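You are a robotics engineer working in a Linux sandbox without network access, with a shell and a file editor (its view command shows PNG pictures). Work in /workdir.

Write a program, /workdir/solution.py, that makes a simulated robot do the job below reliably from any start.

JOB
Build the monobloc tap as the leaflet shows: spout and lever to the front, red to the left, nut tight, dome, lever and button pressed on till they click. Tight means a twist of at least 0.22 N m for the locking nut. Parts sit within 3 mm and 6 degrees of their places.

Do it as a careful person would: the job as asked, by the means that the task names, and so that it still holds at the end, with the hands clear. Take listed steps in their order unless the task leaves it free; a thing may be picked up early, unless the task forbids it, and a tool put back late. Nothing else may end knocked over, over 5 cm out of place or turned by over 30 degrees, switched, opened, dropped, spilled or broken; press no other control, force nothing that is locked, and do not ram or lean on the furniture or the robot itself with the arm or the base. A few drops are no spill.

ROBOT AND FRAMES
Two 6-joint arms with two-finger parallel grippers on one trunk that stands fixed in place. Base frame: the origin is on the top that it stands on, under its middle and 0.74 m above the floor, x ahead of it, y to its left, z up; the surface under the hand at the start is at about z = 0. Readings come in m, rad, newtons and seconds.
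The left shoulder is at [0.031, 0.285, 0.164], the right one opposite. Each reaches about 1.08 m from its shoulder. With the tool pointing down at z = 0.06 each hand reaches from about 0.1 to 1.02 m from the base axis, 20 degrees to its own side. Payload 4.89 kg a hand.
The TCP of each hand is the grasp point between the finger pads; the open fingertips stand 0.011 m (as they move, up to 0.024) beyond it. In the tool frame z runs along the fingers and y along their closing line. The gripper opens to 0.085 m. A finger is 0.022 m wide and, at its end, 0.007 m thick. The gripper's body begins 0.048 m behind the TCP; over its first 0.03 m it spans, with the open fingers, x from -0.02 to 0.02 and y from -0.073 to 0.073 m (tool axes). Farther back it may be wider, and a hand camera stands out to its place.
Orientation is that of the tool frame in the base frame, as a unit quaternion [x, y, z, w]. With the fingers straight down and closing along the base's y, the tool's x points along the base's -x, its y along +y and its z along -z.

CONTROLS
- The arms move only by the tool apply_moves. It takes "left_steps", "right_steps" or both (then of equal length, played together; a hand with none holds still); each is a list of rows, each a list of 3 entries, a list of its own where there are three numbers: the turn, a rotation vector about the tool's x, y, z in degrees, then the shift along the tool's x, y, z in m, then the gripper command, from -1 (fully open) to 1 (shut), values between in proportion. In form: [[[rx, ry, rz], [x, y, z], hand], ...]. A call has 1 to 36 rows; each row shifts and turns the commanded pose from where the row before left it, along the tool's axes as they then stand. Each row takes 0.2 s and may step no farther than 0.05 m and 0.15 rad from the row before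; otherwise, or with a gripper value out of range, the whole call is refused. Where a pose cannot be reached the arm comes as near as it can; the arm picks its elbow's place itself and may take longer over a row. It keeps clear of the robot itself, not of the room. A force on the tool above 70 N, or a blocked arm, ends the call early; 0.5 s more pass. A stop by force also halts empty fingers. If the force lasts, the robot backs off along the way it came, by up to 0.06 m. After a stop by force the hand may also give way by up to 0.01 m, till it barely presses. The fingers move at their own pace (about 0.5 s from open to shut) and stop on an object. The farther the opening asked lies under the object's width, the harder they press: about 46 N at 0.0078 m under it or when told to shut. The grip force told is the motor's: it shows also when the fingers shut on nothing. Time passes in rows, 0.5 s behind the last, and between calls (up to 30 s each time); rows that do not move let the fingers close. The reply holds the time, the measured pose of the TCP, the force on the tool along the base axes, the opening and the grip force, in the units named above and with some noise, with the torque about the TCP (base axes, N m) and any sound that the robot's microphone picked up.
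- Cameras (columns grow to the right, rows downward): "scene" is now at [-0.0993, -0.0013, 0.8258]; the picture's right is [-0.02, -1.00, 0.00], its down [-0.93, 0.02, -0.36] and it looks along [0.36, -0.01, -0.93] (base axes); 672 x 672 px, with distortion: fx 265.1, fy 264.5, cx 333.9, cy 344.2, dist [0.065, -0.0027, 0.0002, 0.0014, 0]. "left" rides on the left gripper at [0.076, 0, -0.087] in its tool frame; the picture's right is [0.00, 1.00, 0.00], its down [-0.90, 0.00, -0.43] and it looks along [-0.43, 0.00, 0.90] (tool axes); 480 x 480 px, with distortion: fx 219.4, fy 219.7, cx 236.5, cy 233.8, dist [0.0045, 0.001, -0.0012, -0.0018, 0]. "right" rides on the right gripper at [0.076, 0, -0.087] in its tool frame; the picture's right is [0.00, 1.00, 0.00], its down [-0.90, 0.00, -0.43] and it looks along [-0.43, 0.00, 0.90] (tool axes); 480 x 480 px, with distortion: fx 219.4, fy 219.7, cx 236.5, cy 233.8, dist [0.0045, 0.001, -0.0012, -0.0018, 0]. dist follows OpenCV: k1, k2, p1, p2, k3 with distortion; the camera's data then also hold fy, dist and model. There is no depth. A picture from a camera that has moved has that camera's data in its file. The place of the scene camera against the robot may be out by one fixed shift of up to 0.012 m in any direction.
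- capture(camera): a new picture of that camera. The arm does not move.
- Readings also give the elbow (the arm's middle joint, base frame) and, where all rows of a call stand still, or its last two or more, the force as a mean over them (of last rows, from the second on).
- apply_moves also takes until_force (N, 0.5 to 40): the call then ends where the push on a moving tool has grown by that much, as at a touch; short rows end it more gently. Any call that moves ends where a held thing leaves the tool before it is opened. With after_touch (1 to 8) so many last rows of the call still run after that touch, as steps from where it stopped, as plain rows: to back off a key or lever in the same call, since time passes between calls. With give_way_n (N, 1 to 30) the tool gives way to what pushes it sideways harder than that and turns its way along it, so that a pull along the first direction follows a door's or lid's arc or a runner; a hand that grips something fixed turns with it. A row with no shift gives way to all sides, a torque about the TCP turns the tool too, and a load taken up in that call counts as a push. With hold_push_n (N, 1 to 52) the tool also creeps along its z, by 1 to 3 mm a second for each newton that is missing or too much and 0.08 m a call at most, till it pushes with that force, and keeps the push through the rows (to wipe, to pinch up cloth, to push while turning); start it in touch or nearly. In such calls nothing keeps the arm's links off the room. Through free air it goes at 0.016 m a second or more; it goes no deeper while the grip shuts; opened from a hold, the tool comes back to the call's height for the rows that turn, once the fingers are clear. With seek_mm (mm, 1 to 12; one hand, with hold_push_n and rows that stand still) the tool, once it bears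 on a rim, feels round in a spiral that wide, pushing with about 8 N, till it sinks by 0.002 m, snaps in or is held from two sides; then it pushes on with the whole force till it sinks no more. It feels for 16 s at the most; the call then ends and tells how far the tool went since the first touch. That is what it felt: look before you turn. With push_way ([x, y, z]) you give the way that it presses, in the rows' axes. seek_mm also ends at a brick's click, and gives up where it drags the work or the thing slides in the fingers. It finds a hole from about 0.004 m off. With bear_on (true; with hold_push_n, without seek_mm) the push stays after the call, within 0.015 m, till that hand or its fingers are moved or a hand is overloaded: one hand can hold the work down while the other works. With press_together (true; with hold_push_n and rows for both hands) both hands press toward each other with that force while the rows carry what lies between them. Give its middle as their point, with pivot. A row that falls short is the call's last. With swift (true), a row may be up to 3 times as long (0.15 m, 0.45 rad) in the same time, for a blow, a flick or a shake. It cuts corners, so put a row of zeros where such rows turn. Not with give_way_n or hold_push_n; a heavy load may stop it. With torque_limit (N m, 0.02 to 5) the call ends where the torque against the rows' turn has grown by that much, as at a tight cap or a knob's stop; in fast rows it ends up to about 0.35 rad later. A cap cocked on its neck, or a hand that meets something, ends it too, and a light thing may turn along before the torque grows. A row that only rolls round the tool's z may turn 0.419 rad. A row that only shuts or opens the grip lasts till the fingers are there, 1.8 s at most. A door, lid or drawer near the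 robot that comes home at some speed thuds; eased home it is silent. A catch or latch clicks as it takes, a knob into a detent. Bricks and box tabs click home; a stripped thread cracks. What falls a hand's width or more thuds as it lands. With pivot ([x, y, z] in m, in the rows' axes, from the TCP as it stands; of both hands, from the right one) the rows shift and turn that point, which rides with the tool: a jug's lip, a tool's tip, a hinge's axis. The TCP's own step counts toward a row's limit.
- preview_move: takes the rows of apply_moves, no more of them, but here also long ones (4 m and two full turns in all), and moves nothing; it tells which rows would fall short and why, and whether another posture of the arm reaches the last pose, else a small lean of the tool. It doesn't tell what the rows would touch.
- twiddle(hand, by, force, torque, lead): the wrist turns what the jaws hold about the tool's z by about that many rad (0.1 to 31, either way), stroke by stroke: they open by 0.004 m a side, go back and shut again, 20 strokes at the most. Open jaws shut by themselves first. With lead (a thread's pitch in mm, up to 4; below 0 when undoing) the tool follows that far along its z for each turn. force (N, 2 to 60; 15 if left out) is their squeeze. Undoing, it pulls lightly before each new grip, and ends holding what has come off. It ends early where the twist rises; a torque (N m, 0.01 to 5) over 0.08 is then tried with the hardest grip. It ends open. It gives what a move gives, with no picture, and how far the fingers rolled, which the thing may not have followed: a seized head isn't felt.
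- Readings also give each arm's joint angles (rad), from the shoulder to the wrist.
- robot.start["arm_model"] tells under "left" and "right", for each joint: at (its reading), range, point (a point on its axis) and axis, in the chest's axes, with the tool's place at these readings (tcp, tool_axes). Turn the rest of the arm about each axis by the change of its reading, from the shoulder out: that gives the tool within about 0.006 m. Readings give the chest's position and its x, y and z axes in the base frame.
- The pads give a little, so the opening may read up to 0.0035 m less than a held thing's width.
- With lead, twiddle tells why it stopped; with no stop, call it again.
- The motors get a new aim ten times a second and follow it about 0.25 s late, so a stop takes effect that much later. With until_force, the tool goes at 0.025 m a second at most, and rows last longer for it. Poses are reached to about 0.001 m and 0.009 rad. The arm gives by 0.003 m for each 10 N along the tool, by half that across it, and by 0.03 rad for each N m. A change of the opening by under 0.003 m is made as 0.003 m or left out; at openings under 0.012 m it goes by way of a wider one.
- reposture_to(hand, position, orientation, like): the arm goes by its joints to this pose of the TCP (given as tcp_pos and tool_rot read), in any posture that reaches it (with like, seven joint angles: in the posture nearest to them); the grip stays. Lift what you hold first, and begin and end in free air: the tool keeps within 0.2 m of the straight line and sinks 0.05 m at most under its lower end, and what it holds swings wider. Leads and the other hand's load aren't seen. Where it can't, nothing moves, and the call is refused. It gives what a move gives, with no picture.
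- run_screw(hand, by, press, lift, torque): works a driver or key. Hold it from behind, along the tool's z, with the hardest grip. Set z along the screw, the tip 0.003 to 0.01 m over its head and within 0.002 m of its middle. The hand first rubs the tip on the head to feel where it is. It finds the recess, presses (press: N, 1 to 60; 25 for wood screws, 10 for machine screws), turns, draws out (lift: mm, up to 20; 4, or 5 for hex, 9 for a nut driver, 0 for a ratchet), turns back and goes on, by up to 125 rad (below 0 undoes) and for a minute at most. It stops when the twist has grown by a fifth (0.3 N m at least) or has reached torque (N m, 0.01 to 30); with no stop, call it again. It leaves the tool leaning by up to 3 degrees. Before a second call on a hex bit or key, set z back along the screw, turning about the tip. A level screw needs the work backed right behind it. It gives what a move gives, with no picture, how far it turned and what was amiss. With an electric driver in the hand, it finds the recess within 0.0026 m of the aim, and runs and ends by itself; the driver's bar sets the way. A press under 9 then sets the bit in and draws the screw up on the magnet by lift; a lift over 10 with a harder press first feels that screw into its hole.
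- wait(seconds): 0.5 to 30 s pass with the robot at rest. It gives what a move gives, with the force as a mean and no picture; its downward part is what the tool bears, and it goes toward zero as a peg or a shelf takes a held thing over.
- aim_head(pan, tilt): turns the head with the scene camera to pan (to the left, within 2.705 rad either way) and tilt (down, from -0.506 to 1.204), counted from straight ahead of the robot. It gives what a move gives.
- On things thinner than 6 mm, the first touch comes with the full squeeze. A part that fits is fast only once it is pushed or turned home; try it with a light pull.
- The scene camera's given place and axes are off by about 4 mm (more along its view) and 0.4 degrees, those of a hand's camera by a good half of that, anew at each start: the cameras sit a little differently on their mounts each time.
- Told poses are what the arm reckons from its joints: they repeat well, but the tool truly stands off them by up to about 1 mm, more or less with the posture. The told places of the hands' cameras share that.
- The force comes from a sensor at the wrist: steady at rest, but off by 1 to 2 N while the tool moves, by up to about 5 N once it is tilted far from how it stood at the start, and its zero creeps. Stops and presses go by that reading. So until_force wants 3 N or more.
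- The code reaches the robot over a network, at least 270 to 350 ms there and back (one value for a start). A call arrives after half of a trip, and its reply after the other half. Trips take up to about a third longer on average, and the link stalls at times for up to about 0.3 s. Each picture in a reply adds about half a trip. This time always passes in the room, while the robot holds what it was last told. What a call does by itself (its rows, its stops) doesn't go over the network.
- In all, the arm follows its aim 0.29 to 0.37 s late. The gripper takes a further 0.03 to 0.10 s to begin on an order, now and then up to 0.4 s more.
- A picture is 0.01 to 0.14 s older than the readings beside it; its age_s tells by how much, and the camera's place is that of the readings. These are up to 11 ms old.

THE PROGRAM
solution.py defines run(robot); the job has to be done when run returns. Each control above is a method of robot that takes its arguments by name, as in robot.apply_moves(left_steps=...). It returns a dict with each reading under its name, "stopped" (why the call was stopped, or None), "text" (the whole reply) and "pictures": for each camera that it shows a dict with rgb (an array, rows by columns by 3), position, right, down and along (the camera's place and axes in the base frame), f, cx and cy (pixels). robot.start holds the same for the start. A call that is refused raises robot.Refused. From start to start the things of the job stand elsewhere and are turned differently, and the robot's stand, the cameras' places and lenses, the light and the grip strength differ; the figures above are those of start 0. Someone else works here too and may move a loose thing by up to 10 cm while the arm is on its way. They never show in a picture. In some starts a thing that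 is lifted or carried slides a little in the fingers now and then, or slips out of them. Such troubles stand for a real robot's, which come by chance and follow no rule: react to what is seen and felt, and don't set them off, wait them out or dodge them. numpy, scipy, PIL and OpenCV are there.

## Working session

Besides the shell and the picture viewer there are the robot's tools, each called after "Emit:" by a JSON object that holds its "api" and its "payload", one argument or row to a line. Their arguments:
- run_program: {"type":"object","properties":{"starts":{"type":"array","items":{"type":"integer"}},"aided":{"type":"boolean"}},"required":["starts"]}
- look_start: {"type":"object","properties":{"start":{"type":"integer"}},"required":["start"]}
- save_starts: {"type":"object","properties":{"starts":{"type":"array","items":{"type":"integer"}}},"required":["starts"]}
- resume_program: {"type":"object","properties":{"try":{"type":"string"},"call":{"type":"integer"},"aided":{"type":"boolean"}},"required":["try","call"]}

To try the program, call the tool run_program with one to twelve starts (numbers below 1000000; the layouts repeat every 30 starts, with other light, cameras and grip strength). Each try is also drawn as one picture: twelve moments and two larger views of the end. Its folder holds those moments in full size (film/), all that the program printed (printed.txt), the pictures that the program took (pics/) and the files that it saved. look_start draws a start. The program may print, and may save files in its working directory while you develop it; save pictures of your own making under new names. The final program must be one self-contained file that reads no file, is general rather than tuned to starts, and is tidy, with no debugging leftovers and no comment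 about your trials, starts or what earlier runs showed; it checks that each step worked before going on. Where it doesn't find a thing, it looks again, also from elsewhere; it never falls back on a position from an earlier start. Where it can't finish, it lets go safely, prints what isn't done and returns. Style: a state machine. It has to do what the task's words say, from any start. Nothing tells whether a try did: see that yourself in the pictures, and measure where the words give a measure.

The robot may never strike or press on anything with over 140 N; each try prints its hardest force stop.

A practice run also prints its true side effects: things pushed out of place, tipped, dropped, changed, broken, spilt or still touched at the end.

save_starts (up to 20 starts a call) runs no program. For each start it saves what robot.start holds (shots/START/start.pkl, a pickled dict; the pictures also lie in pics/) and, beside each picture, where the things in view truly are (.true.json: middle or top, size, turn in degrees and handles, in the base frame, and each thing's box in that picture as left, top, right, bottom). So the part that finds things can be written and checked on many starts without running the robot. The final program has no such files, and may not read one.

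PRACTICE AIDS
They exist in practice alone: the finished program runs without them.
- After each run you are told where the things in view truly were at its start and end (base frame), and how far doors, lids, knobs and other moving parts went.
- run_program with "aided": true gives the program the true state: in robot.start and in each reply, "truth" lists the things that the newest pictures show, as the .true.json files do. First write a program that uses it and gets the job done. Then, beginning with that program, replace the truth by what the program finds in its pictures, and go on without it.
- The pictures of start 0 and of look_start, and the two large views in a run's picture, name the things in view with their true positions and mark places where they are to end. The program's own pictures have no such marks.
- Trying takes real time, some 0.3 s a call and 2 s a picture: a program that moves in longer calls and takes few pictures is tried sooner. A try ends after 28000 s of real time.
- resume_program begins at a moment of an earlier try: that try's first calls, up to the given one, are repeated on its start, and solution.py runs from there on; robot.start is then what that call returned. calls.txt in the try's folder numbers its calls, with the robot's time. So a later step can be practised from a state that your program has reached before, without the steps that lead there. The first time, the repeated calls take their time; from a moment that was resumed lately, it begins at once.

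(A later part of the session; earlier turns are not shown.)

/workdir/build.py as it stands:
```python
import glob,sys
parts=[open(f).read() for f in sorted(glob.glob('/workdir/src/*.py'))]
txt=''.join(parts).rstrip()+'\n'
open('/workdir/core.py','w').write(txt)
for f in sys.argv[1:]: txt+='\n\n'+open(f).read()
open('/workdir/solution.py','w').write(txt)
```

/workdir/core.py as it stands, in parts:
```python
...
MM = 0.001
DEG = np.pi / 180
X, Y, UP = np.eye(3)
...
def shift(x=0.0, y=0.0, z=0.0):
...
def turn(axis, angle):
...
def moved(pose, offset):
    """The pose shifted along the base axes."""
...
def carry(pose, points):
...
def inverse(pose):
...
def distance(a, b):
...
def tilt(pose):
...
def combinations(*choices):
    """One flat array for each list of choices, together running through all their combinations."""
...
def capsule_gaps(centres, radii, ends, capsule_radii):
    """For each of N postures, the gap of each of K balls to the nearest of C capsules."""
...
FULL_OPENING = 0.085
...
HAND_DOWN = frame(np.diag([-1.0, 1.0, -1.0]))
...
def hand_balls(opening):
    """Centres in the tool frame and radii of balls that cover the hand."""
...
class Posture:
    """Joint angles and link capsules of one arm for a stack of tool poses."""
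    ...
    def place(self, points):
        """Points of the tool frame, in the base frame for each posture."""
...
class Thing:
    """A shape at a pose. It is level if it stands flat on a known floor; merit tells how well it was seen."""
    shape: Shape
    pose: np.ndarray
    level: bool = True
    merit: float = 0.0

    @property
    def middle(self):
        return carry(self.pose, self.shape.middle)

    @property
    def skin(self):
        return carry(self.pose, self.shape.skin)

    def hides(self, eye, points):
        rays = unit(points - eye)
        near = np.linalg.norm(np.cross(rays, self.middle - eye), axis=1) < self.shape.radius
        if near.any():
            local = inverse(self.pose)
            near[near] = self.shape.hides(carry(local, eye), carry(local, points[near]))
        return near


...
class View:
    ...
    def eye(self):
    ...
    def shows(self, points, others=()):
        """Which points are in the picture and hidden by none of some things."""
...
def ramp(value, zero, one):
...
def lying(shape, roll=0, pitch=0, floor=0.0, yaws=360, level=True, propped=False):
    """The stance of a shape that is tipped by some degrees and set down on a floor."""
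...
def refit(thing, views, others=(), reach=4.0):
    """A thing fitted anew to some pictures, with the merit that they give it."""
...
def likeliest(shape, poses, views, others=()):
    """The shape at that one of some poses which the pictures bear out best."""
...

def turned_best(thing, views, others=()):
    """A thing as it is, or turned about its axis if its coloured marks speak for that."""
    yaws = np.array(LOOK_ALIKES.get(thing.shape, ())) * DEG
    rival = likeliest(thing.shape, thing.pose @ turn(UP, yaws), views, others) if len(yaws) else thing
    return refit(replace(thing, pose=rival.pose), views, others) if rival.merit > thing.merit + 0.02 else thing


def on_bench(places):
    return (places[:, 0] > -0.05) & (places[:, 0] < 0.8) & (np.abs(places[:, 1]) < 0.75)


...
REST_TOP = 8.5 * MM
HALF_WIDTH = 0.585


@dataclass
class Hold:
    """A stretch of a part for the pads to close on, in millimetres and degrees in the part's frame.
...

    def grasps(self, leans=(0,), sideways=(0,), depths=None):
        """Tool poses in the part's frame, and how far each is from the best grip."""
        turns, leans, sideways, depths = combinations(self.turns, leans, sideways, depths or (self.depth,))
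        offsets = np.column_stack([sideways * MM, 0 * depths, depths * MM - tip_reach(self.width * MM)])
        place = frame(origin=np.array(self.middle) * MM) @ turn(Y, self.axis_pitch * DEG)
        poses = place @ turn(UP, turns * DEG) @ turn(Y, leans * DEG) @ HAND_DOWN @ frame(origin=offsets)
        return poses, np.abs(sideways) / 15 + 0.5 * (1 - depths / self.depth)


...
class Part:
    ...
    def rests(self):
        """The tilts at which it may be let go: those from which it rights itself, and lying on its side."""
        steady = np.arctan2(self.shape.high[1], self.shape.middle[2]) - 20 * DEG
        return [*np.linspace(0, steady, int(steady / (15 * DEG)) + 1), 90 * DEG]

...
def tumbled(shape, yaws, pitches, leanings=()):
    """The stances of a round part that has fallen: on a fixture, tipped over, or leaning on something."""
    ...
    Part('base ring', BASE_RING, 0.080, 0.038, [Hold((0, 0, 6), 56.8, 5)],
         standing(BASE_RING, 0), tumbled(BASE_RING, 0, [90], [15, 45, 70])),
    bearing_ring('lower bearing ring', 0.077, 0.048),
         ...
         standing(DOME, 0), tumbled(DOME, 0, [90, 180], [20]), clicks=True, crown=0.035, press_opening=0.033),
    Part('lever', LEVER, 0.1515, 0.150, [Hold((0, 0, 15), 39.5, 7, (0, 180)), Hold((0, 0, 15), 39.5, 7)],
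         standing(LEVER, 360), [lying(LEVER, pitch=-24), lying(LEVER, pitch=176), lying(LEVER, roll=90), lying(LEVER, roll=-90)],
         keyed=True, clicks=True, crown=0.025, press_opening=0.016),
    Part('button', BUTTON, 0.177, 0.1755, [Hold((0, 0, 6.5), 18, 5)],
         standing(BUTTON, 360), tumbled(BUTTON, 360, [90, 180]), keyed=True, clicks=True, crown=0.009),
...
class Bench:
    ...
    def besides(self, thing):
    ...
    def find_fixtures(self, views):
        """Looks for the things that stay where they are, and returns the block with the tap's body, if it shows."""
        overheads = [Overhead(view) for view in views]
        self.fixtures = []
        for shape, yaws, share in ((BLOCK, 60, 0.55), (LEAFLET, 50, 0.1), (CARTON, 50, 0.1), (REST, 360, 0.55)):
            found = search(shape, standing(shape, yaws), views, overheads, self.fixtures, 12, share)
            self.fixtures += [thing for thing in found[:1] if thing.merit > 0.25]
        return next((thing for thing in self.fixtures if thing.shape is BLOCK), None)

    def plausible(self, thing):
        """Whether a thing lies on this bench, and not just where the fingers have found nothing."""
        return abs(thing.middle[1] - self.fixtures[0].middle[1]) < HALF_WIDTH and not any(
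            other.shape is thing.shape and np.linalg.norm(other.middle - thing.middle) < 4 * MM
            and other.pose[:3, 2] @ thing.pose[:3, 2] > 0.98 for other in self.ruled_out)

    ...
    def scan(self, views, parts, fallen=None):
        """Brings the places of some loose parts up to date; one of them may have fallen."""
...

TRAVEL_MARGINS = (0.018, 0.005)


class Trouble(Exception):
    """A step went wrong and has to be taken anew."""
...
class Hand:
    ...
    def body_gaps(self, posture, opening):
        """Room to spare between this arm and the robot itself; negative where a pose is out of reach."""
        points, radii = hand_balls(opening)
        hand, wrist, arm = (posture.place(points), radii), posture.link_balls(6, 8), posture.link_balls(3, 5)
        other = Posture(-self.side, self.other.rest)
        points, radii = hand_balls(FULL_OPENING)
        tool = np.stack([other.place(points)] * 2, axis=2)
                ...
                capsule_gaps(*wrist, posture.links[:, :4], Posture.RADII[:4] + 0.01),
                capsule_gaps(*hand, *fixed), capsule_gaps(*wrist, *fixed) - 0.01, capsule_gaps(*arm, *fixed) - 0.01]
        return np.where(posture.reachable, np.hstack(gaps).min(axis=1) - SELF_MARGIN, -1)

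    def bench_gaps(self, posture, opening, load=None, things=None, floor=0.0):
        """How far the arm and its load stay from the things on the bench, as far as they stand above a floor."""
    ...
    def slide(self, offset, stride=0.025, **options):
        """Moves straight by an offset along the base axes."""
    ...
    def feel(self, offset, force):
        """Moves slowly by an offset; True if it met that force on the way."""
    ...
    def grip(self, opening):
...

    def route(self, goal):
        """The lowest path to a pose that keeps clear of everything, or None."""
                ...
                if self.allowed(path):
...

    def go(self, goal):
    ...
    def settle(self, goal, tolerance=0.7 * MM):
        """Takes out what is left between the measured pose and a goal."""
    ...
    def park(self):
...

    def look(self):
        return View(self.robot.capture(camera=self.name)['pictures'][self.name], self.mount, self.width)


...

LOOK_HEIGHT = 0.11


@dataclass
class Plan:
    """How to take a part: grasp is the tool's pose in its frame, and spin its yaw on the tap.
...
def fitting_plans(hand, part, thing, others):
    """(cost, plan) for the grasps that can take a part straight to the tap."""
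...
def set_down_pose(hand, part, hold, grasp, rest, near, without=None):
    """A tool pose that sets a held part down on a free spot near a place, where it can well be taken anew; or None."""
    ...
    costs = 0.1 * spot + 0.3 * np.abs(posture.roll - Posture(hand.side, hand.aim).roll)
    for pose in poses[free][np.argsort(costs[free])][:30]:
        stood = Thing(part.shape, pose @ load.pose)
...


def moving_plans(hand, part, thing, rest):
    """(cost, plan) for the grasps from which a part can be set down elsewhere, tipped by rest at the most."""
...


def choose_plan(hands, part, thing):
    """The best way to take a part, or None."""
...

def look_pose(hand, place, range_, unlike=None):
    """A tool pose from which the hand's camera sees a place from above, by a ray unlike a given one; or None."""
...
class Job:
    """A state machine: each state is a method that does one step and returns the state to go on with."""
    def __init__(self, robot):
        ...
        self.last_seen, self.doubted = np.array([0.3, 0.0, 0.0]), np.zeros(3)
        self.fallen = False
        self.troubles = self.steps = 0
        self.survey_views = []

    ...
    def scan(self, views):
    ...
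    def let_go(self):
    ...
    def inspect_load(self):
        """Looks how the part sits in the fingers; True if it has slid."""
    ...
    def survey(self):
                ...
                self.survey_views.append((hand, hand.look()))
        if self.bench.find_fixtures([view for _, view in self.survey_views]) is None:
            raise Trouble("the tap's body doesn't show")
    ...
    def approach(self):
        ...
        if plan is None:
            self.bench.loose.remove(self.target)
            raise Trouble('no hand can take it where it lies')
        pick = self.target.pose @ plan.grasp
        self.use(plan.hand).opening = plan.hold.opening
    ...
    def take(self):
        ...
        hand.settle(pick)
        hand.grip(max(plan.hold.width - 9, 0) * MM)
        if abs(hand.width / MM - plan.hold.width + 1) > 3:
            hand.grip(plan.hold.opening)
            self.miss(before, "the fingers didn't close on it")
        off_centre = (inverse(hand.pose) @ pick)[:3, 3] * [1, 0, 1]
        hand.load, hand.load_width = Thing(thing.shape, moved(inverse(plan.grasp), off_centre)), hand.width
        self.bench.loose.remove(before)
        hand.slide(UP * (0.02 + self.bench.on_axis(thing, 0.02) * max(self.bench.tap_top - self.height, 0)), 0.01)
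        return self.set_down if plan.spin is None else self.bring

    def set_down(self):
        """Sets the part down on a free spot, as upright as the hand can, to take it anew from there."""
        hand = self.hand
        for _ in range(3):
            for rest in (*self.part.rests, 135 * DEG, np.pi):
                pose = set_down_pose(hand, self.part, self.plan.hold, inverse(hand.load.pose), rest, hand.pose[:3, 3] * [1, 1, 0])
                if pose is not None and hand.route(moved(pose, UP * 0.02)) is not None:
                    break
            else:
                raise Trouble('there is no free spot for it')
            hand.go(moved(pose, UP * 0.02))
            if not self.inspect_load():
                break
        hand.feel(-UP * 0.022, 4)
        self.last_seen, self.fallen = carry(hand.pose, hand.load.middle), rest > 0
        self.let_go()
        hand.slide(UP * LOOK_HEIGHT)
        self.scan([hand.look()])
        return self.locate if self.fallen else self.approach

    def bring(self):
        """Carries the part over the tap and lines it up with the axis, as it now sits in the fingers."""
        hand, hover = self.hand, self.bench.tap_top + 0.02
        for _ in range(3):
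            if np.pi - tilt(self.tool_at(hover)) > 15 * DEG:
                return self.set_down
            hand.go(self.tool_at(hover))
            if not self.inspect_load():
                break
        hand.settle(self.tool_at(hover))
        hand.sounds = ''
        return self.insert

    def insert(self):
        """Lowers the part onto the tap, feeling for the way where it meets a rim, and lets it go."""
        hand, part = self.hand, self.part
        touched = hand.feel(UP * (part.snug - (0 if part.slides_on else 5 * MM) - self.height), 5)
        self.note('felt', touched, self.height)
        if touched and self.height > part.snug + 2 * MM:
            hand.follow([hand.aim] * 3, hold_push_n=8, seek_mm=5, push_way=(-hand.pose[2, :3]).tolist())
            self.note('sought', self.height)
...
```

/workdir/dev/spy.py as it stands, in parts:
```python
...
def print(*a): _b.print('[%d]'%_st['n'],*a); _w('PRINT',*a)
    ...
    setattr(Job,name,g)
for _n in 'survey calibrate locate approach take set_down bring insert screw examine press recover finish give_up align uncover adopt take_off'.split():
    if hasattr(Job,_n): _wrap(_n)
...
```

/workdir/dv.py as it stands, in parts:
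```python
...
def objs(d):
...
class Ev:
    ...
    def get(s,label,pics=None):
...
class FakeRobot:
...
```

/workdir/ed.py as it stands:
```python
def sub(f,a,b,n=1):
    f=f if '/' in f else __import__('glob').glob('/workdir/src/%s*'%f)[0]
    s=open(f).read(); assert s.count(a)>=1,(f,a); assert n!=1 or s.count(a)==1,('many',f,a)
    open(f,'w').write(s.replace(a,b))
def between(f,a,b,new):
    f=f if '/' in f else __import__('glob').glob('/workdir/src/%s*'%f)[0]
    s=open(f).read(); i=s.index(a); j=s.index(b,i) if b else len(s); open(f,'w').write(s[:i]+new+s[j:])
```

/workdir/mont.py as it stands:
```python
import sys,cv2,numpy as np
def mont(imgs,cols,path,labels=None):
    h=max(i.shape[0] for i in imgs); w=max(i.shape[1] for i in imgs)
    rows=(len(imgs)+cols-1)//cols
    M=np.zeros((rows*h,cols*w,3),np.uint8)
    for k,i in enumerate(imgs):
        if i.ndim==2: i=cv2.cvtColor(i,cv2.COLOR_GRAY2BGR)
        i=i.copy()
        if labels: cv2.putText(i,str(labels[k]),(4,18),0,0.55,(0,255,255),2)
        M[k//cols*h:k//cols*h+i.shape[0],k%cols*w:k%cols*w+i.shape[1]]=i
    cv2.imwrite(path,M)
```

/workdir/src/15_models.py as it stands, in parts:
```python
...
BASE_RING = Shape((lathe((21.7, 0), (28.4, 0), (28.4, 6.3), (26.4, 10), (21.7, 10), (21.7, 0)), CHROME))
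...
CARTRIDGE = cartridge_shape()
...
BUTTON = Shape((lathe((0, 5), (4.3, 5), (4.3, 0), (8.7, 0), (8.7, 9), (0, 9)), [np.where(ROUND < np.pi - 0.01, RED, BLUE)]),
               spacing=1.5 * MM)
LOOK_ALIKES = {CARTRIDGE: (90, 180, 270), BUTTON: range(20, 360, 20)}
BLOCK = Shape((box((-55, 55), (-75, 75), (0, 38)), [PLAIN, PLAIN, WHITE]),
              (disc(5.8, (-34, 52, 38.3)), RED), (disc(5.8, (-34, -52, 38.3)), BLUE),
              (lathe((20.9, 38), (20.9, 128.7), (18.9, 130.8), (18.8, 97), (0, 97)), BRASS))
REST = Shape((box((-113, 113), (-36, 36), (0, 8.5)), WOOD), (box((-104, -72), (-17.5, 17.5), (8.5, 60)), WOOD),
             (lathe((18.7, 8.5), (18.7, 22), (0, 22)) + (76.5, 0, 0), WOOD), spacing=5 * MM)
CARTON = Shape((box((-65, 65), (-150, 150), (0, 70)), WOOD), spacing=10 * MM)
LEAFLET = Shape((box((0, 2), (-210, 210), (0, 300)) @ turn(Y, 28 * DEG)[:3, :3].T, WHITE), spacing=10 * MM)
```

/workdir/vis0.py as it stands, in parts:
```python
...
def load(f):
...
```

View /workdir/runs/021_start41/film.png

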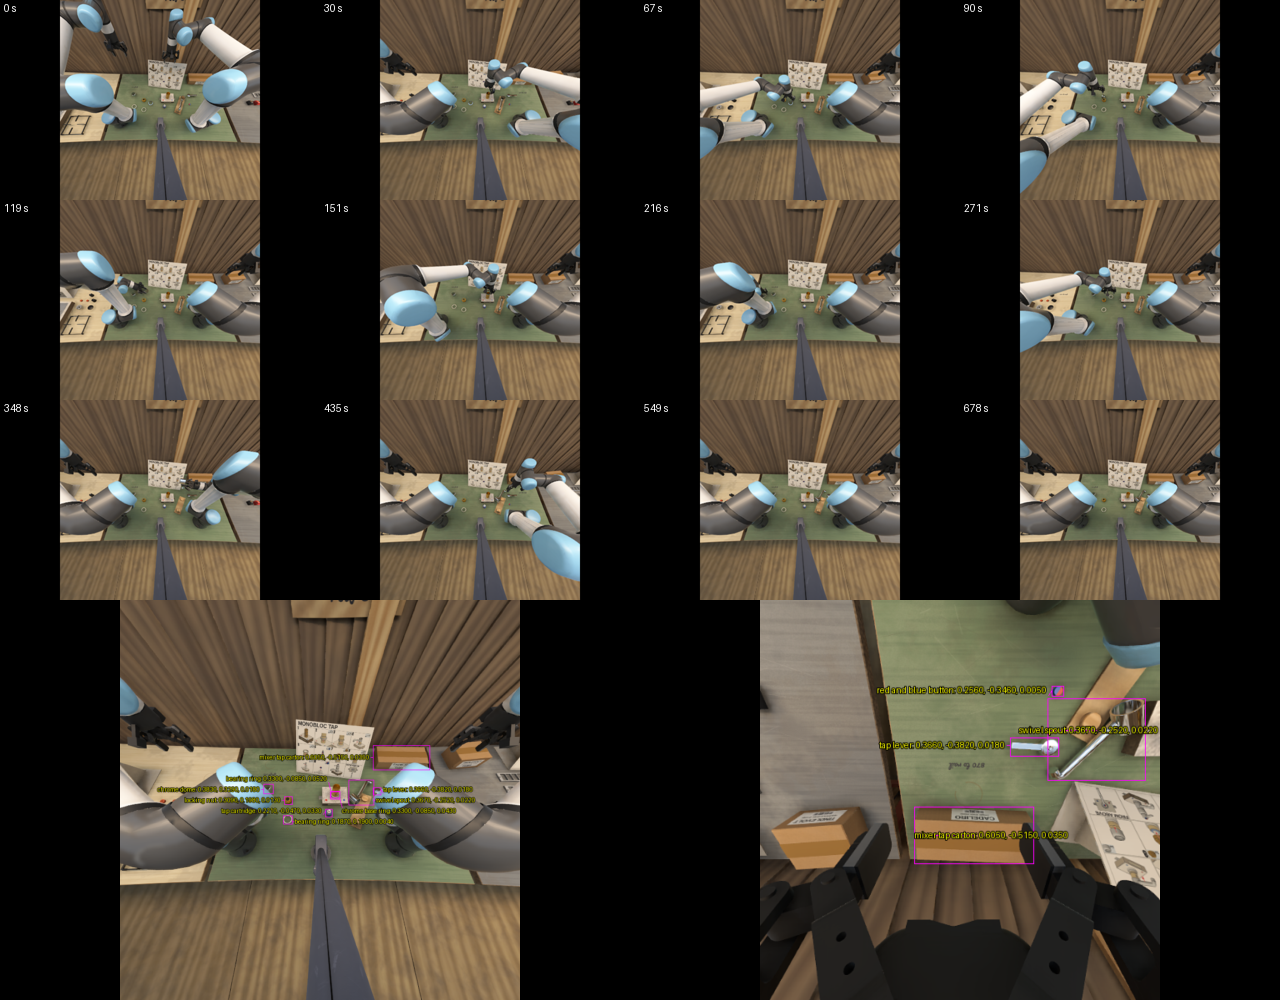

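```bash
cd /workdir && ./py sm.py 021_start37 105 215 | cut -c1-170 | head -30; echo; ./py sm.py 021_start41 140 260 | cut -c1-170 | head -30; ./py - <<'E'
import json,glob,numpy as np
o=[]
for s in range(30):
    T={}
    for f in glob.glob('/workdir/shots/%d/pics/*.true.json'%s):
        d=json.load(open(f))
        for t in (d if isinstance(d,list) else d.get('things')): T[t['name']+str(t['centre'])]=t
    c=[t['centre'][0] for t in T.values() if 'carton' in t['name']]; l=[t['centre'][0] for t in T.values() if 'leaflet' in t['name']]
    p=[t['centre'][0] for t in T.values() if t['name'] not in('leaflet','mixer tap carton')]
    o.append((s,c[:1],l[:1],max(p)))
print(o)
E
grep -h CALIBRATED runs/02*/log.txt | cut -c1-60 | awk 'NR%2'
```

```text
#110 PRINT lower bearing ring: the right arm has no free way
#112 set_down pic34 ring(460.9 -239.2 23.5 y-14.6 t0.3 m0.00)
#116 set_down [pic35] ring(460.3 -239.9 4.0 y0.1 t0.0 m0.72) ring(451.4 268.4 4.4 y-0.6 t0.0 m0.54)
#120 TAKE ring(462.1 -240.9 4.1 y-0.9 t0.0 m0.47)
#125 bring pic38 ring(377.3 12.8 154.3 y35.0 t0.2 m0.00)
#132 EXAMINE pic39 ring(378.9 12.9 53.1 y34.9 t0.1 m0.39) 0.0491
#137 TAKE spout(364.9 -120.3 53.0 y5.1 t1.9 m0.60 L)
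#143 #143 t314  r2  -> 333.2 -283.0 199.4 F[6.8, -4.0, -0.7] T[0.2, 0.4, -0.95] w85.1 thud
#143 DROPPED spout pitch 70 [0.3332 -0.2841 0.1987]
#143 PRINT spout: dropped on purpose
#145 locate [pic42] spout(266.1 -382.0 23.6 y-126.6 t89.4 m0.36 L)
#149 locate [pic43 pic44] spout(268.3 -383.3 23.1 y-126.5 t93.7 m0.32 L)
#150 PRINT spout: no hand can take it where it lies
#154 locate [pic45] spout(257.3 -386.4 26.4 y-145.9 t12.5 m0.28 L)
#158 locate [pic46 pic47]
#162 locate [pic48]
#164 locate [pic49] spout(275.3 -371.8 28.0 y-146.4 t21.3 m0.33 L)
#170 locate [pic50 pic51]
#174 locate [pic52]
#178 locate [pic53] spout(270.5 -381.2 28.6 y-146.2 t19.8 m0.28 L)
#184 locate [pic54 pic55]
#186 locate [pic56]
#188 locate [pic57] spout(366.7 -166.3 28.0 y8.6 t21.9 m0.32 L)
#192 locate [pic58 pic59]
#194 locate [pic60]
#196 locate [pic61] spout(318.9 19.2 26.2 y-90.9 t22.9 m0.36 L)
#200 locate [pic62 pic63]
#202 locate [pic64]
#205 locate [pic65] spout(486.0 259.8 27.6 y158.8 t16.4 m0.42 L)
#209 locate [pic66 pic67]

#145 TAKE spout(249.2 -232.2 54.5 y-22.8 t1.2 m0.65 L) TRUE(248 -232 56 y-23 t0)
#156 #156 t351  r2  -> 426.3 -244.7 183.6 F[-1.9, 1.5, -0.5] T[0.22, -0.09, -0.3] w85.2 thud
#156 DROPPED spout pitch 90 [0.4270 -0.2464 0.1848]
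#156 PRINT spout: dropped on purpose
#158 locate [pic45] spout(367.9 -251.9 26.8 y124.6 t100.7 m0.48 L) TRUE(367 -252 22 y-68 t103)
#162 locate [pic46 pic47] spout(368.4 -252.1 22.8 y125.4 t101.6 m0.50 L) TRUE(367 -252 22 y-68 t103)
#163 PRINT spout: no hand can take it where it lies
#165 locate [pic48] spout(359.8 -245.7 25.2 y144.5 t21.2 m0.39 L) TRUE(367 -252 22 y-68 t103)
#169 locate [pic49 pic50] spout(362.5 -247.5 27.2 y143.5 t22.1 m0.29 L) TRUE(367 -252 22 y-68 t103)
#171 locate [pic51] spout(373.5 -262.8 54.2 y138.1 t2.7 m0.35 L) TRUE(367 -252 22 y-68 t103)
#175 locate [pic52 pic53] spout(374.9 -256.9 26.7 y141.6 t18.9 m0.29 L) TRUE(367 -252 22 y-68 t103)
#176 PRINT spout: no hand can take it where it lies
#178 locate [pic54] spout(368.1 -254.2 27.2 y140.7 t22.3 m0.38 L) TRUE(367 -252 22 y-68 t103)
#182 locate [pic55 pic56] spout(368.2 -253.0 26.0 y139.5 t25.8 m0.28 L) TRUE(367 -252 22 y-68 t103)
#184 locate [pic57] spout(374.0 -261.2 53.3 y139.7 t2.2 m0.37 L) TRUE(367 -252 22 y-68 t103)
#188 locate [pic58 pic59] spout(367.7 -247.7 21.9 y150.0 t14.9 m0.29 L) TRUE(367 -252 22 y-68 t103)
#190 locate [pic60] spout(371.8 -297.7 52.7 y-19.6 t1.8 m0.48 L) TRUE(367 -252 22 y-68 t103)
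#194 locate [pic61 pic62] spout(369.9 -256.2 27.7 y139.7 t19.7 m0.29 L) TRUE(367 -252 22 y-68 t103)
#196 locate [pic63] spout(270.2 -150.0 26.7 y-89.9 t21.7 m0.37 L) TRUE(367 -252 22 y-68 t103)
#200 locate [pic64 pic65] spout(359.3 -241.9 24.5 y152.3 t17.4 m0.27 L) TRUE(367 -252 22 y-68 t103)
#202 locate [pic66] TRUE(367 -252 22 y-68 t103)
#204 locate [pic67] spout(393.9 -261.2 25.8 y-33.8 t21.5 m0.33 L) TRUE(367 -252 22 y-68 t103)
#208 locate [pic68 pic69] spout(364.5 -249.6 25.2 y149.0 t17.9 m0.30 L) TRUE(367 -252 22 y-68 t103)
#209 PRINT spout: no hand can take it where it lies
#211 locate [pic70] spout(371.3 -245.5 28.7 y157.2 t14.4 m0.34 L) TRUE(367 -252 22 y-68 t103)
#215 locate [pic71 pic72] spout(373.7 -252.3 19.8 y-32.7 t19.2 m0.27 L) TRUE(367 -252 22 y-68 t103)
#219 locate [pic73] spout(368.5 -257.6 26.2 y-34.1 t16.2 m0.36 L) TRUE(367 -252 22 y-68 t103)
#225 locate [pic74 pic75] spout(359.9 -242.6 22.0 y150.6 t20.7 m0.28 L) TRUE(367 -252 22 y-68 t103)
#227 locate [pic76] spout(376.5 -264.0 27.7 y139.1 t14.5 m0.34 L) TRUE(367 -252 22 y-68 t103)
#231 locate [pic77 pic78] spout(368.3 -248.4 21.6 y-33.0 t19.2 m0.26 L) TRUE(367 -252 22 y-68 t103)
[(0, [], [0.599], 0.494), (1, [0.655], [0.642], 0.492), (2, [], [0.629], 0.533), (3, [0.555], [0.564], 0.407), (4, [], [0.664], 0.449), (5, [], [0.664], 0.52), (6, [0.655], [0.664], 0.57), (7, [], [0.654], 0.482), (8, [], [0.665], 0.506), (9, [], [0.656], 0.556), (10, [0.655], [0.658], 0.514), (11, [], [0.585], 0.383), (12, [], [0.555], 0.377), (13, [], [0.664], 0.533), (14, [0.605], [0.572], 0.409), (15, [], [0.522], 0.474), (16, [], [0.582], 0.431), (17, [], [0.651], 0.533), (18, [0.655], [0.607], 0.443), (19, [0.655], [0.629], 0.565), (20, [0.655], [0.664], 0.493), (21, [], [0.528], 0.335), (22, [], [0.664], 0.473), (23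, [0.555], [0.558], 0.403), (24, [], [0.564], 0.45), (25, [0.555], [0.559], 0.424), (26, [], [0.599], 0.448), (27, [], [0.613], 0.525), (28, [], [0.639], 0.576), (29, [0.655], [0.656], 0.486)]
CALIBRATED block(380.4 -134.9 66.6 y0.1 t0.3 m0.48) 0.7571 T
CALIBRATED block(379.6 -34.3 64.9 y-0.4 t0.0 m0.68) 0.7639 T
CALIBRATED block(380.8 -34.9 65.2 y-0.1 t0.1 m0.64) 0.7647 T
CALIBRATED block(279.9 15.9 66.1 y-0.1 t0.0 m0.59) 0.7862 TR
CALIBRATED block(380.2 -35.4 65.6 y-0.1 t0.1 m0.65) 0.7661 T
CALIBRATED block(381.3 -134.3 65.8 y0.1 t0.1 m0.72) 0.7946 T
CALIBRATED block(379.4 13.2 66.5 y-0.2 t0.1 m0.65) 0.7370 TR
CALIBRATED block(380.0 -84.6 64.7 y0.1 t0.2 m0.57) 0.7970 TR
CALIBRATED block(379.4 -34.6 64.9 y-0.1 t0.1 m0.67) 0.7727 T
CALIBRATED block(332.2 -84.7 65.5 y0.1 t0.0 m0.63) 0.7625 TR
```

```bash
cd /workdir && cp -r src src_bak_021 && ./py - <<'E'
from ed import *
sub('15',"LOOK_ALIKES = {CARTRIDGE: (90, 180, 270), BUTTON: range(20, 360, 20)}\n",
"""LOOK_ALIKES = {CARTRIDGE: turn(UP, np.arange(90, 360, 90) * DEG), BUTTON: turn(UP, np.arange(20, 360, 20) * DEG),
               BASE_RING: [shift(z=BASE_RING.high[2]) @ turn(X, np.pi)]}
""")
between('35',"def turned_best","def on_bench",'''def turned_best(thing, views, others=()):
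    """A thing as it is, or turned another way in the same place if the pictures speak for that."""
    rival = likeliest(thing.shape, thing.pose @ LOOK_ALIKES.get(thing.shape, np.eye(4)[None]), views, others)
    return refit(replace(thing, pose=rival.pose), views, others) if rival.merit > thing.merit + 0.02 else thing


''')
sub('40','''        """The tilts at which it may be let go: those from which it rights itself, and lying on its side."""''','''        """Tilts from which it rights itself when it is let go."""''')
sub('40',"return [*np.linspace(0, steady, int(steady / (15 * DEG)) + 1), 90 * DEG]","return np.linspace(0, steady, int(steady / (15 * DEG)) + 1)")
sub('40',"tumbled(BASE_RING, 0, [90], [15, 45, 70])","tumbled(BASE_RING, 0, [90, 180], [15, 45, 70])")
sub('40',"[Hold((0, 0, 15), 39.5, 7, (0, 180)), Hold((0, 0, 15), 39.5, 7)]","[Hold((0, 0, 15), 39.5, 7, (0, 180)), Hold((0, 0, 15), 39.5, 7), Hold((0, 0, 5), 39.5, 5)]")
sub('40',"[Hold((0, 0, 6.5), 18, 5)]","[Hold((0, 0, 6.5), 18, 5), Hold((0, 0, 2), 18, 2)]")
sub('40',"turns, leans, sideways, depths = combinations(self.turns, leans, sideways, depths or (self.depth,))",
"depths = np.unique(np.minimum(depths, self.depth))\n        turns, leans, sideways, depths = combinations(self.turns, leans, sideways, depths)")
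sub('40',"def grasps(self, leans=(0,), sideways=(0,), depths=None):","def grasps(self, leans=(0,), sideways=(0,), depths=(np.inf,)):")
sub('40',"HALF_WIDTH = 0.585\n","HALF_WIDTH = 0.585\nTO_THE_WALL = 0.37\n")
sub('40','''    @property
    def tap_top(self):''','''    @property
    def wall(self):
        """How far ahead the bench ends at the wall."""
        return self.fixtures[0].pose[0, 3] + TO_THE_WALL if self.fixtures else np.inf

    @property
    def tap_top(self):''')
sub('40',"        return abs(thing.middle[1] - self.fixtures[0].middle[1]) < HALF_WIDTH and not any(",
"        return abs(thing.middle[1] - self.fixtures[0].middle[1]) < HALF_WIDTH and thing.middle[0] < self.wall and not any(")
sub('40','''            self.fixtures += [thing for thing in found[:1] if thing.merit > 0.25]
        return next((thing for thing in self.fixtures if thing.shape is BLOCK), None)
''','''            self.fixtures += [thing for thing in found[:1] if thing.merit > 0.25]
            if not self.fixtures:
                return False
        return True
''')
sub('40','''"""Looks for the things that stay where they are, and returns the block with the tap's body, if it shows."""''','''"""Looks for the things that stay where they are; False if the first, the block with the tap's body, is missing."""''')
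sub('60',"if self.bench.find_fixtures([view for _, view in self.survey_views]) is None:","if not self.bench.find_fixtures([view for _, view in self.survey_views]):")
sub('50','"""Room to spare between this arm and the robot itself; negative where a pose is out of reach."""','"""Room to spare between this arm and the robot itself or the wall; negative where a pose is out of reach."""')
sub('50',"capsule_gaps(*arm, *fixed) - 0.01]\n","capsule_gaps(*arm, *fixed) - 0.01]\n        gaps += [self.bench.wall - centres[..., 0] - radii for centres, radii in (hand, wrist)]\n")
sub('50','''    def route(self, goal):''','''    def close_on(self, hold):
        """Shuts the fingers; False, with the fingers open again, if what they meet isn't as wide as a hold."""
        self.grip(max(hold.width - 9, 0) * MM)
        self.load_width = self.width
        if abs(self.width / MM - hold.width + 1) > 3:
            self.grip(hold.opening)
            return False
        return True

    def route(self, goal):''')
sub('60','''        hand.grip(max(plan.hold.width - 9, 0) * MM)
        if abs(hand.width / MM - plan.hold.width + 1) > 3:
            hand.grip(plan.hold.opening)
''','''        if not hand.close_on(plan.hold):
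''')
sub('60',"hand.load, hand.load_width = Thing(thing.shape, moved(inverse(plan.grasp), off_centre)), hand.width","hand.load = Thing(thing.shape, moved(inverse(plan.grasp), off_centre))")

# planning
sub('55',"LOOK_HEIGHT = 0.11\n","LOOK_HEIGHT = 0.11\nAS_IT_IS = np.pi\nMEETING_PLACE = np.array([0.32, 0.0, 0.3])\nSTANDOFF = 0.07\n")
between('55',"    for pose in poses[free][np.argsort(costs[free])][:30]:","def moving_plans",'''    poses, takers = poses[free][np.argsort(costs[free])], (hand, hand.other)
    for pose in poses[:60:6] if rest == AS_IT_IS else poses[:30]:
        stood = Thing(part.shape, pose @ load.pose)
        if rest == AS_IT_IS:
            if any(moving_plans(taker, part, stood, part.rests[-1]) for taker in takers):
                return pose
        elif rest or any(cost < 4 for taker in takers for cost, _ in fitting_plans(taker, part, stood, others)):
            return pose
    return next(iter(poses), None) if rest == AS_IT_IS else None


''')
between('55',"def choose_plan","def look_pose",'''def taking_over(hand, part, hold, grasp):
    """The plan by which the other hand takes a part from above while this one holds it; or None."""
    busy, busy_radii = hand_balls(hold.width * MM)
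    busy, skin, plans = np.stack([carry(grasp, busy)] * 2, axis=1)[None], cKDTree(part.shape.skin), []
    for free in part.holds:
        grasps, costs = free.grasps(depths=np.linspace(free.depth, 1.5, 4))
        for opening, back in ((free.width * MM, 0), ((free.width + 7) * MM, 0), (free.opening, 0.02)):
            points, radii = hand_balls(opening)
            centres = Posture(hand.side, grasps).place(points - back * UP)
            gaps = capsule_gaps(centres, radii, busy, busy_radii).min(axis=1)
            clear = opening == free.width * MM or (skin.query(centres)[0] - radii).min(axis=1) > MM
            costs = np.where(clear & (gaps > 3 * MM), costs + 0.2 * ramp(gaps, 0.015, 0), np.inf)
        plans.append((costs.min(), Plan(hand.other, free, grasps[costs.argmin()])))
    cost, plan = min(plans, key=lambda entry: entry[0])
    return plan if cost < np.inf else None


def meeting_pose(giver, grasp, plan):
    """The pose in which a hand holds out a part for the other one to take it by a plan; or None."""
    swing, roll = combinations(np.array([-45, -30, 30, 45]) * DEG, np.arange(0, 360, 15) * DEG)
    poses, costs = moved(turn(UP, swing) @ turn(X, giver.side * 90 * DEG) @ turn(UP, roll), MEETING_PLACE), 0
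    for (hand, tool), back in itertools.product(((giver, grasp), (plan.hand, plan.grasp)), (0, STANDOFF)):
        posture = Posture(hand.side, poses @ tool @ shift(z=-back))
        free = (hand.body_gaps(posture, FULL_OPENING) > 0.01) & (hand.bench_gaps(posture, FULL_OPENING) > 0.02)
        costs = np.where(free, costs + 0.3 * np.abs(posture.roll) + np.cos(posture.joints[:, 4]) ** 4, np.inf)
    return next((poses[best] for best in np.argsort(costs)[:6]
                 if costs[best] < np.inf and giver.route(poses[best] @ grasp) is not None), None)


def choose_plan(hands, part, thing):
    """The best way to take a part: to fit it, else to stand it up, else to hand it over, else to move it; or None."""
    def first_possible(plans, leads_on=lambda plan: True, tries=12):
        for _, plan in sorted(plans, key=lambda entry: entry[0])[:tries]:
            if leads_on(plan) and plan.hand.route(moved(thing.pose @ plan.grasp, UP * LOOK_HEIGHT)) is not None:
                return plan
        return None

    def moving(rest):
        return [entry for hand in hands for entry in moving_plans(hand, part, thing, rest)]

    best = first_possible([entry for hand in hands for entry in fitting_plans(hand, part, thing, hand.bench.besides(thing))])
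    for rest in part.rests[part.rests < max(tilt(thing.pose) - 25 * DEG, DEG)]:
        best = best or first_possible(moving(rest), lambda plan: set_down_pose(
            plan.hand, part, plan.hold, plan.grasp, rest, thing.middle, thing) is not None)
    plans = [] if best else moving(AS_IT_IS)
    return best or first_possible(plans, lambda plan: taking_over(plan.hand, part, plan.hold, plan.grasp), 60) or first_possible(plans)


''')
between('60',"    def set_down(self):","    def bring(self):",'''    def set_down(self):
        """Sets the part down on a free spot, as upright as the hand can, to take it anew from there."""
        hand, part, hold = self.hand, self.part, self.plan.hold
        for _ in range(3):
            for rest in (*part.rests, AS_IT_IS):
                if rest == AS_IT_IS and not self.offered and taking_over(hand, part, hold, inverse(hand.load.pose)):
                    return self.hand_over
                pose = set_down_pose(hand, part, hold, inverse(hand.load.pose), rest, hand.pose[:3, 3] * [1, 1, 0])
                if pose is not None and hand.route(moved(pose, UP * 0.02)) is not None:
                    break
            else:
                raise Trouble('there is no free spot for it')
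            hand.go(moved(pose, UP * 0.02))
            if not self.inspect_load():
                break
        hand.feel(-UP * 0.022, 4)
        self.last_seen, self.fallen = carry(hand.pose, hand.load.middle), rest > 0
        self.let_go()
        hand.slide(UP * LOOK_HEIGHT)
        self.scan([hand.look()])
        return self.locate if self.fallen else self.approach

    def hand_over(self):
        """Holds out a part that is upside down, for the other hand to take it from its top."""
        giver, taker = self.hand, self.hand.other
        self.offered = True
        for _ in range(3):
            grasp = inverse(giver.load.pose)
            plan = taking_over(giver, self.part, self.plan.hold, grasp)
            meeting = plan and meeting_pose(giver, grasp, plan)
            if meeting is None:
                raise Trouble("the hands can't meet")
            giver.go(meeting @ grasp)
            if not self.inspect_load():
                break
        pick = giver.pose @ giver.load.pose @ plan.grasp
        taker.opening = plan.hold.opening
        try:
            with taker.minding(giver):
                taker.go(pick @ shift(z=-STANDOFF))
            taker.settle(pick @ shift(z=-STANDOFF))
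            if taker.feel(STANDOFF * pick[:3, 2], 6):
                raise Trouble('the hands met each other')
            taker.settle(pick)
            if not taker.close_on(plan.hold):
                raise Trouble("the other hand didn't close on it")
            self.let_go()
            self.hand, self.plan, taker.load = taker, plan, Thing(self.part.shape, inverse(plan.grasp))
        finally:
            self.hand.other.withdraw()
        return self.set_down

''')
sub('60',"        self.fallen = False\n        self.troubles = self.steps = 0\n        self.survey_views","        self.fallen = self.offered = False\n        self.troubles = self.steps = 0\n        self.survey_views")
sub('60',"        self.bench.loose.remove(before)\n","        self.bench.loose.remove(before)\n        self.offered = False\n")
sub('60','''            self.bench.loose.remove(self.target)
            raise Trouble('no hand can take it where it lies')''','''            self.bench.loose.remove(self.target)
            self.fallen = True
            raise Trouble('no hand can take it where it lies')''')
sub('50','''    def look(self):''','''    @contextlib.contextmanager
    def minding(self, other):
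        """Plans round the other arm as it now stands, away from its resting place."""
        rest, other.rest = other.rest, other.pose
        try:
            yield
        finally:
            other.rest = rest

    def withdraw(self):
        """Backs away from the other hand and parks."""
        if distance(self.pose, self.other.pose) < STANDOFF:
            self.slide(-STANDOFF * self.pose[:3, 2])
        with self.minding(self.other):
            self.park()

    def look(self):''')
sub('55',"STANDOFF = 0.07\n","")
sub('50',"TRAVEL_MARGINS = (0.018, 0.005)\n","TRAVEL_MARGINS = (0.018, 0.005)\nSTANDOFF = 0.08\n")
E
sed -i "s/align uncover adopt take_off/align uncover adopt take_off hand_over/" dev/spy.py; python3 build.py dev/spy.py; cat dev/tplan.py | head -50
```

```text
import sys; sys.path.insert(0,'/workdir')
from dv import *
class R:
    def __init__(s,st): s.start=st
    def preview_move(s,**k): return {}
D=pickle.load(open('set2.pkl','rb'))
for run,d in D.items():
    st=pickle.load(open('shots/%s/start.pkl'%run.split('start')[1],'rb'))
    job=Job(R(st)); O=objs(d)
    job.bench.fixtures=[o for k,o in O if o.shape in(BLOCK,LEAFLET,CARTON,REST)]
    job.bench.loose=[o for k,o in O if o.shape not in(BLOCK,LEAFLET,CARTON,REST)]
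    for h in job.hands:
        h.tap=d['block']; h.rest=h.aim=h.pose=moved(HAND_DOWN,[0.36,h.side*0.56,0.36])
    s=run[9:]
    while job.todo:
        t=job.target; t0=time.time()
        if t:
            p=choose_plan(job.hands,job.part,t)
            s+=' | %s %s'%(job.part.name.split()[-1][:4],'NONE' if p is None else '%s%s %.0f/%.0f'%(p.hand.name[0],'' if p.spin is not None else ' MOVE',heading(t.pose@p.grasp@HAND_DOWN)/DEG,180-tilt(t.pose@p.grasp)/DEG))+(' %.1fs'%(time.time()-t0) if time.time()-t0>1 else '')
            job.bench.loose.remove(t)
        job.bench.built.append(Thing(job.part.shape,moved(d['block'],UP*job.part.seat))); job.todo.pop(0)
    print(s)
```

```bash
cd /workdir && cat > dev/todd.py <<'E'
import sys; sys.path.insert(0,'/workdir')
from dv import *
D=pickle.load(open('set2.pkl','rb')); rng=np.random.default_rng(int(sys.argv[1]))
CASES={'base ring':[dict(pitch=180),dict(pitch=90)],'spout':[dict(roll=90),dict(roll=-90)],'cartridge':[dict(pitch=90)],'locking nut':[dict(pitch=180),dict(pitch=124)],'dome':[dict(pitch=180),dict(pitch=90)],'lever':[dict(pitch=176),dict(roll=90),dict(roll=-90),dict(pitch=-24)],'button':[dict(pitch=180),dict(pitch=90)]}
only=sys.argv[2:]
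for run,d in list(D.items()):
    st=pickle.load(open('shots/%s/start.pkl'%run.split('start')[1],'rb'))
    job=Job(FakeRobot(st)); O=objs(d)
    job.bench.fixtures=[o for k,o in O if o.shape in(BLOCK,LEAFLET,CARTON,REST)]
    job.bench.loose=[o for k,o in O if o.shape not in(BLOCK,LEAFLET,CARTON,REST)]
    def home():
        for h in job.hands:
            h.tap=d['block']; h.rest=h.aim=h.pose=moved(HAND_DOWN,[0.36,h.side*0.56,0.36]); h.load=None
    s=run[9:]
    while job.todo:
        part=job.part; t=job.target; near=t.middle if t else np.array([.3,0,0])
        if t: job.bench.loose.remove(t)
        for case in CASES.get(part.name,[]) if not only or part.name.split()[-1] in only else []:
            home(); tree=cKDTree(np.vstack([o.skin for o in job.bench]))
            while 1:
                u=rng.uniform(); c=near*u+d['block'][:3,3]*(1-u)+rng.normal(0,.05,3); c[2]=0
                th=Thing(part.shape,moved(turn(UP,rng.uniform(0,6.3))@lying(part.shape,**case).pose,c),False)
                th.pose=moved(th.pose,(c-th.middle)*[1,1,0])
                if tree.query(th.skin)[0].min()>.004 and abs(th.middle-d['block'][:3,3])[:2].max()>.08: break
            job.bench.loose.append(th); t0=time.time(); p=choose_plan(job.hands,part,th); job.bench.loose.remove(th)
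            r='NONE(%d,%d)'%tuple(c[:2]/MM)
            if p:
                h=p.hand; h.aim=h.pose=moved(th.pose@p.grasp,UP*.02); h.load=Thing(part.shape,inverse(p.grasp)); h.width=p.hold.width*MM
                r='fit' if p.spin is not None else next(('set%.0f'%(x/DEG) for x in part.rests if set_down_pose(h,part,p.hold,p.grasp,x,c) is not None),None)
                if r is None:
                    q=taking_over(h,part,p.hold,p.grasp); m=q and meeting_pose(h,p.grasp,q)
                    if q is None:
                        pose=set_down_pose(h,part,p.hold,p.grasp,AS_IT_IS,c); r='asis'+('-nospot' if pose is None else '')
                    elif m is None: r='NOMEET'
                    else:
                        h.aim=h.pose=m@p.grasp; o=h.other; o.width=q.hold.opening
                        with o.minding(h): ok=o.route(m@q.grasp@shift(z=-STANDOFF)) is not None
                        o.aim=o.pose=m@q.grasp; h.aim=h.pose=h.pose@shift(z=-STANDOFF); h.load=None
                        with h.minding(o): ok2=h.route(h.rest) is not None
                        o.load=Thing(part.shape,inverse(q.grasp)); sp=set_down_pose(o,part,q.hold,q.grasp,0,m[:3,3]*[1,1,0])
                        r='over'+('' if ok else '-NOCOME')+('' if ok2 else '-NOLEAVE')+('' if sp is not None and o.route(moved(sp,UP*.02)) is not None else '-NOSET')
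                r+='/%.0f'%(180-tilt(th.pose@p.grasp)/DEG)
            s+=' | %s%s %s %.0fs'%(part.name.split()[-1][:4],list(case.values())[0],r,time.time()-t0)
        job.bench.built.append(Thing(part.shape,moved(d['block'],UP*part.seat))); job.todo.pop(0)
    print(s,flush=True)
E
timeout 560 ./py dev/todd.py 1
```

```text
start0 | ring180 NOMEET/0 5s | ring90 set0/42 2s | spou90 set0/46 4s | spou-90 asis/0 11s | cart90 set0/25 2s | nut180 NOMEET/0 14s | nut124 set41/37 13s | dome180 NOMEET/0 13s | dome90 set0/41 6s | leve176 NOMEET/4 12s | leve90 set28/30 8s | leve-90 set28/25 7s | leve-24 fit/24 0s | butt180 NOMEET/0 7s | butt90 set21/18 6s
start1 | ring180 NOMEET/0 7s | ring90 set15/33 6s | spou90 asis/25 36s | spou-90 set0/52 3s | cart90 set0/33 4s | nut180 NOMEET/0 12s | nut124 NONE(306,64) 6s | dome180 NOMEET/0 13s | dome90 set0/41 3s | leve176 NOMEET/4 12s | leve90 set0/41 3s | leve-90 set28/30 7s | leve-24 fit/24 0s | butt180 NOMEET/0 4s | butt90 set43/0 2s
start3 | ring180 NOMEET/0 5s | ring90 set15/25 4s | spou90 asis/18 10s | spou-90 asis/15 10s | cart90 over/10 7s | nut180 NOMEET/0 9s | nut124 set20/52 3s | dome180 NOMEET/0 10s | dome90 set0/42 2s | leve176 NOMEET/4 11s | leve90 set28/20 4s | leve-90 set28/25 5s | leve-24 fit/24 0s | butt180 NOMEET/0 4s | butt90 set21/10 3s
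start10 | ring180 NOMEET/0 5s | ring90 set0/52 3s | spou90 set0/45 3s | spou-90 set0/57 3s | cart90 NOMEET/25 10s | nut180 over/10 15s | nut124 set20/52 6s | dome180 NONE(274,45) 8s | dome90 set0/50 3s | leve176 NOMEET/4 16s | leve90 set0/48 4s | leve-90 set0/56 4s | leve-24 fit/24 0s | butt180 NOMEET/0 3s | butt90 set0/30 1s
start12 | ring180 NONE(147,266) 1s | ring90 set0/40 2s | spou90 NONE(220,-133) 5s | spou-90 asis/18 24s | cart90 over/10 6s | nut180 NOMEET/0 11s | nut124 NONE(362,31) 6s | dome180 NOMEET/0 11s | dome90 set0/50 3s | leve176 NOMEET/4 18s | leve90 set28/30 5s | leve-90 set28/20 6s | leve-24 fit/24 0s | butt180 NOMEET/0 5s | butt90 set43/15 4s
```

```bash
cd /workdir && cat > dev/tmeet.py <<'E'
import sys; sys.path.insert(0,'/workdir')
from dv import *
D=pickle.load(open('set2.pkl','rb')); run,d=list(D.items())[0]
job=Job(FakeRobot(pickle.load(open('shots/0/start.pkl','rb')))); O=objs(d)
job.bench.fixtures=[o for k,o in O if o.shape in(BLOCK,LEAFLET,CARTON,REST)]
for h in job.hands: h.tap=d['block']; h.rest=h.aim=h.pose=moved(HAND_DOWN,[0.36,h.side*0.56,0.36])
h=job.hands[0]
np.set_printoptions(precision=2,suppress=True,linewidth=200)
for place in ([.32,0,.3],[.4,0,.3],[.45,0,.35],[.4,0,.4]):
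  for pitch in (0,):
    print(place,pitch)
    for sw in (-60,-45,-30,-15,15,30,45,60):
        P=moved(turn(UP,sw*DEG)@turn(X,(90+pitch)*DEG)@turn(UP,np.arange(0,360,45)*DEG),place)
        out=[]
        for back in(0,STANDOFF):
            po=Posture(1,P@shift(z=-back)); out.append('%s b%.3f e%.3f'%(po.joints[0,:5],h.body_gaps(po,.085).max(),h.bench_gaps(po,.085).max()))
        print(' ',sw,*out)
E
./py dev/tmeet.py
```

```text
[0.32, 0, 0.3] 0
  -60 [0.32 0.43 1.53 0.39 0.72] b0.096 e0.029 [0.22 0.53 1.39 0.34 0.83] b0.049 e0.007
  -45 [0.25 0.3  1.72 0.45 0.53] b0.101 e0.240 [0.12 0.36 1.64 0.43 0.67] b0.098 e0.240
  -30 [0.19 0.16 1.9  0.49 0.33] b0.104 e0.240 [0.02 0.18 1.87 0.48 0.51] b0.101 e0.240
  -15 [0.16 0.01 2.06 0.5  0.11] b-1.000 e0.240 [-0.07 -0.02  2.1   0.5   0.34] b0.104 e0.240
  15 [0.24 0.28 2.55 4.4  0.5 ] b0.052 e0.140 [-0.15  0.17  2.75  4.49  0.11] b-1.000 e0.140
  30 [0.43 0.25 2.61 4.43 0.95] b0.029 e0.140 [0.07 0.1  2.87 4.55 0.59] b-1.000 e0.140
  45 [0.7  0.26 2.57 4.41 1.48] b0.035 e0.140 [0.65 0.15 2.79 4.51 1.43] b-0.030 e0.140
  60 [0.95 0.32 2.46 4.35 1.99] b0.026 e0.140 [1.1  0.26 2.59 4.42 2.15] b0.014 e0.140
[0.4, 0, 0.3] 0
  -60 [0.28 0.59 1.28 0.3  0.76] b0.029 e-0.022 [0.2  0.7  1.09 0.23 0.85] b-0.027 e-0.008
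  -45 [0.22 0.46 1.49 0.38 0.57] b0.077 e0.028 [0.1  0.53 1.38 0.34 0.68] b0.037 e0.036
  -30 [0.16 0.32 1.69 0.44 0.36] b0.103 e0.240 [0.01 0.35 1.65 0.43 0.51] b0.101 e0.073
  -15 [0.13 0.18 1.87 0.48 0.14] b-1.000 e0.240 [-0.06  0.16  1.89  0.49  0.32] b0.104 e0.240
  15 [0.18 0.37 2.37 4.31 0.44] b0.086 e0.140 [-0.1   0.29  2.53  4.39  0.16] b-1.000 e0.140
  30 [0.31 0.32 2.46 4.35 0.83] b0.072 e0.140 [0.04 0.21 2.68 4.46 0.56] b0.013 e0.140
  45 [0.51 0.32 2.47 4.36 1.3 ] b0.062 e0.140 [0.4  0.2  2.7  4.47 1.18] b-0.000 e0.140
  60 [0.74 0.36 2.39 4.32 1.78] b0.040 e0.140 [0.81 0.27 2.57 4.41 1.86] b0.032 e0.140
[0.45, 0, 0.35] 0
  -60 [0.26 0.68 1.01 0.11 0.79] b-0.018 e0.035 [0.18 0.83 0.75 0.   0.87] b-0.075 e0.032
  -45 [0.2  0.53 1.25 0.21 0.59] b0.030 e0.043 [0.09 0.62 1.11 0.16 0.69] b-0.012 e0.040
  -30 [0.15 0.38 1.47 0.28 0.38] b0.088 e0.285 [0.01 0.42 1.41 0.26 0.51] b0.059 e0.073
  -15 [0.11 0.24 1.66 0.33 0.15] b-1.000 e0.290 [-0.05  0.23  1.67  0.33  0.32] b0.104 e0.290
  15 [0.15 0.3  2.23 4.1  0.42] b0.092 e0.190 [-0.08  0.2   2.37  4.14  0.18] b-1.000 e0.190
  30 [0.26 0.23 2.33 4.13 0.78] b0.086 e0.190 [0.03 0.08 2.53 4.18 0.55] b0.078 e0.190
  45 [0.43 0.21 2.35 4.14 1.22] b0.073 e0.190 [0.31 0.04 2.58 4.18 1.09] b0.059 e0.190
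  60 [0.63 0.25 2.3  4.12 1.68] b0.053 e0.190 [0.67 0.11 2.49 4.17 1.72] b0.049 e0.190
[0.4, 0, 0.4] 0
  -60 [0.28 0.54 1.1  0.07 0.76] b0.029 e0.340 [ 0.2   0.67  0.89 -0.01  0.85] b-0.027 e0.340
  -45 [0.22 0.4  1.32 0.14 0.57] b0.077 e0.340 [0.1  0.48 1.2  0.11 0.68] b0.037 e0.340
  -30 [0.16 0.25 1.52 0.2  0.36] b0.103 e0.340 [0.01 0.28 1.48 0.19 0.51] b0.101 e0.340
  -15 [0.13 0.1  1.7  0.22 0.14] b-1.000 e0.340 [-0.06  0.08  1.72  0.23  0.32] b0.104 e0.340
  15 [0.18 0.09 2.3  3.96 0.44] b0.095 e0.240 [-0.1  -0.05  2.45  3.97  0.16] b-1.000 e0.240
  30 [0.31 0.02 2.38 3.97 0.83] b0.089 e0.240 [ 0.04 -0.22  2.58  3.93  0.56] b0.077 e0.240
  45 [0.51 0.01 2.39 3.97 1.3 ] b0.074 e0.240 [ 0.4  -0.24  2.59  3.93  1.18] b0.072 e0.240
  60 [0.74 0.07 2.32 3.97 1.78] b0.052 e0.240 [ 0.81 -0.09  2.48  3.96  1.86] b0.048 e0.240
```

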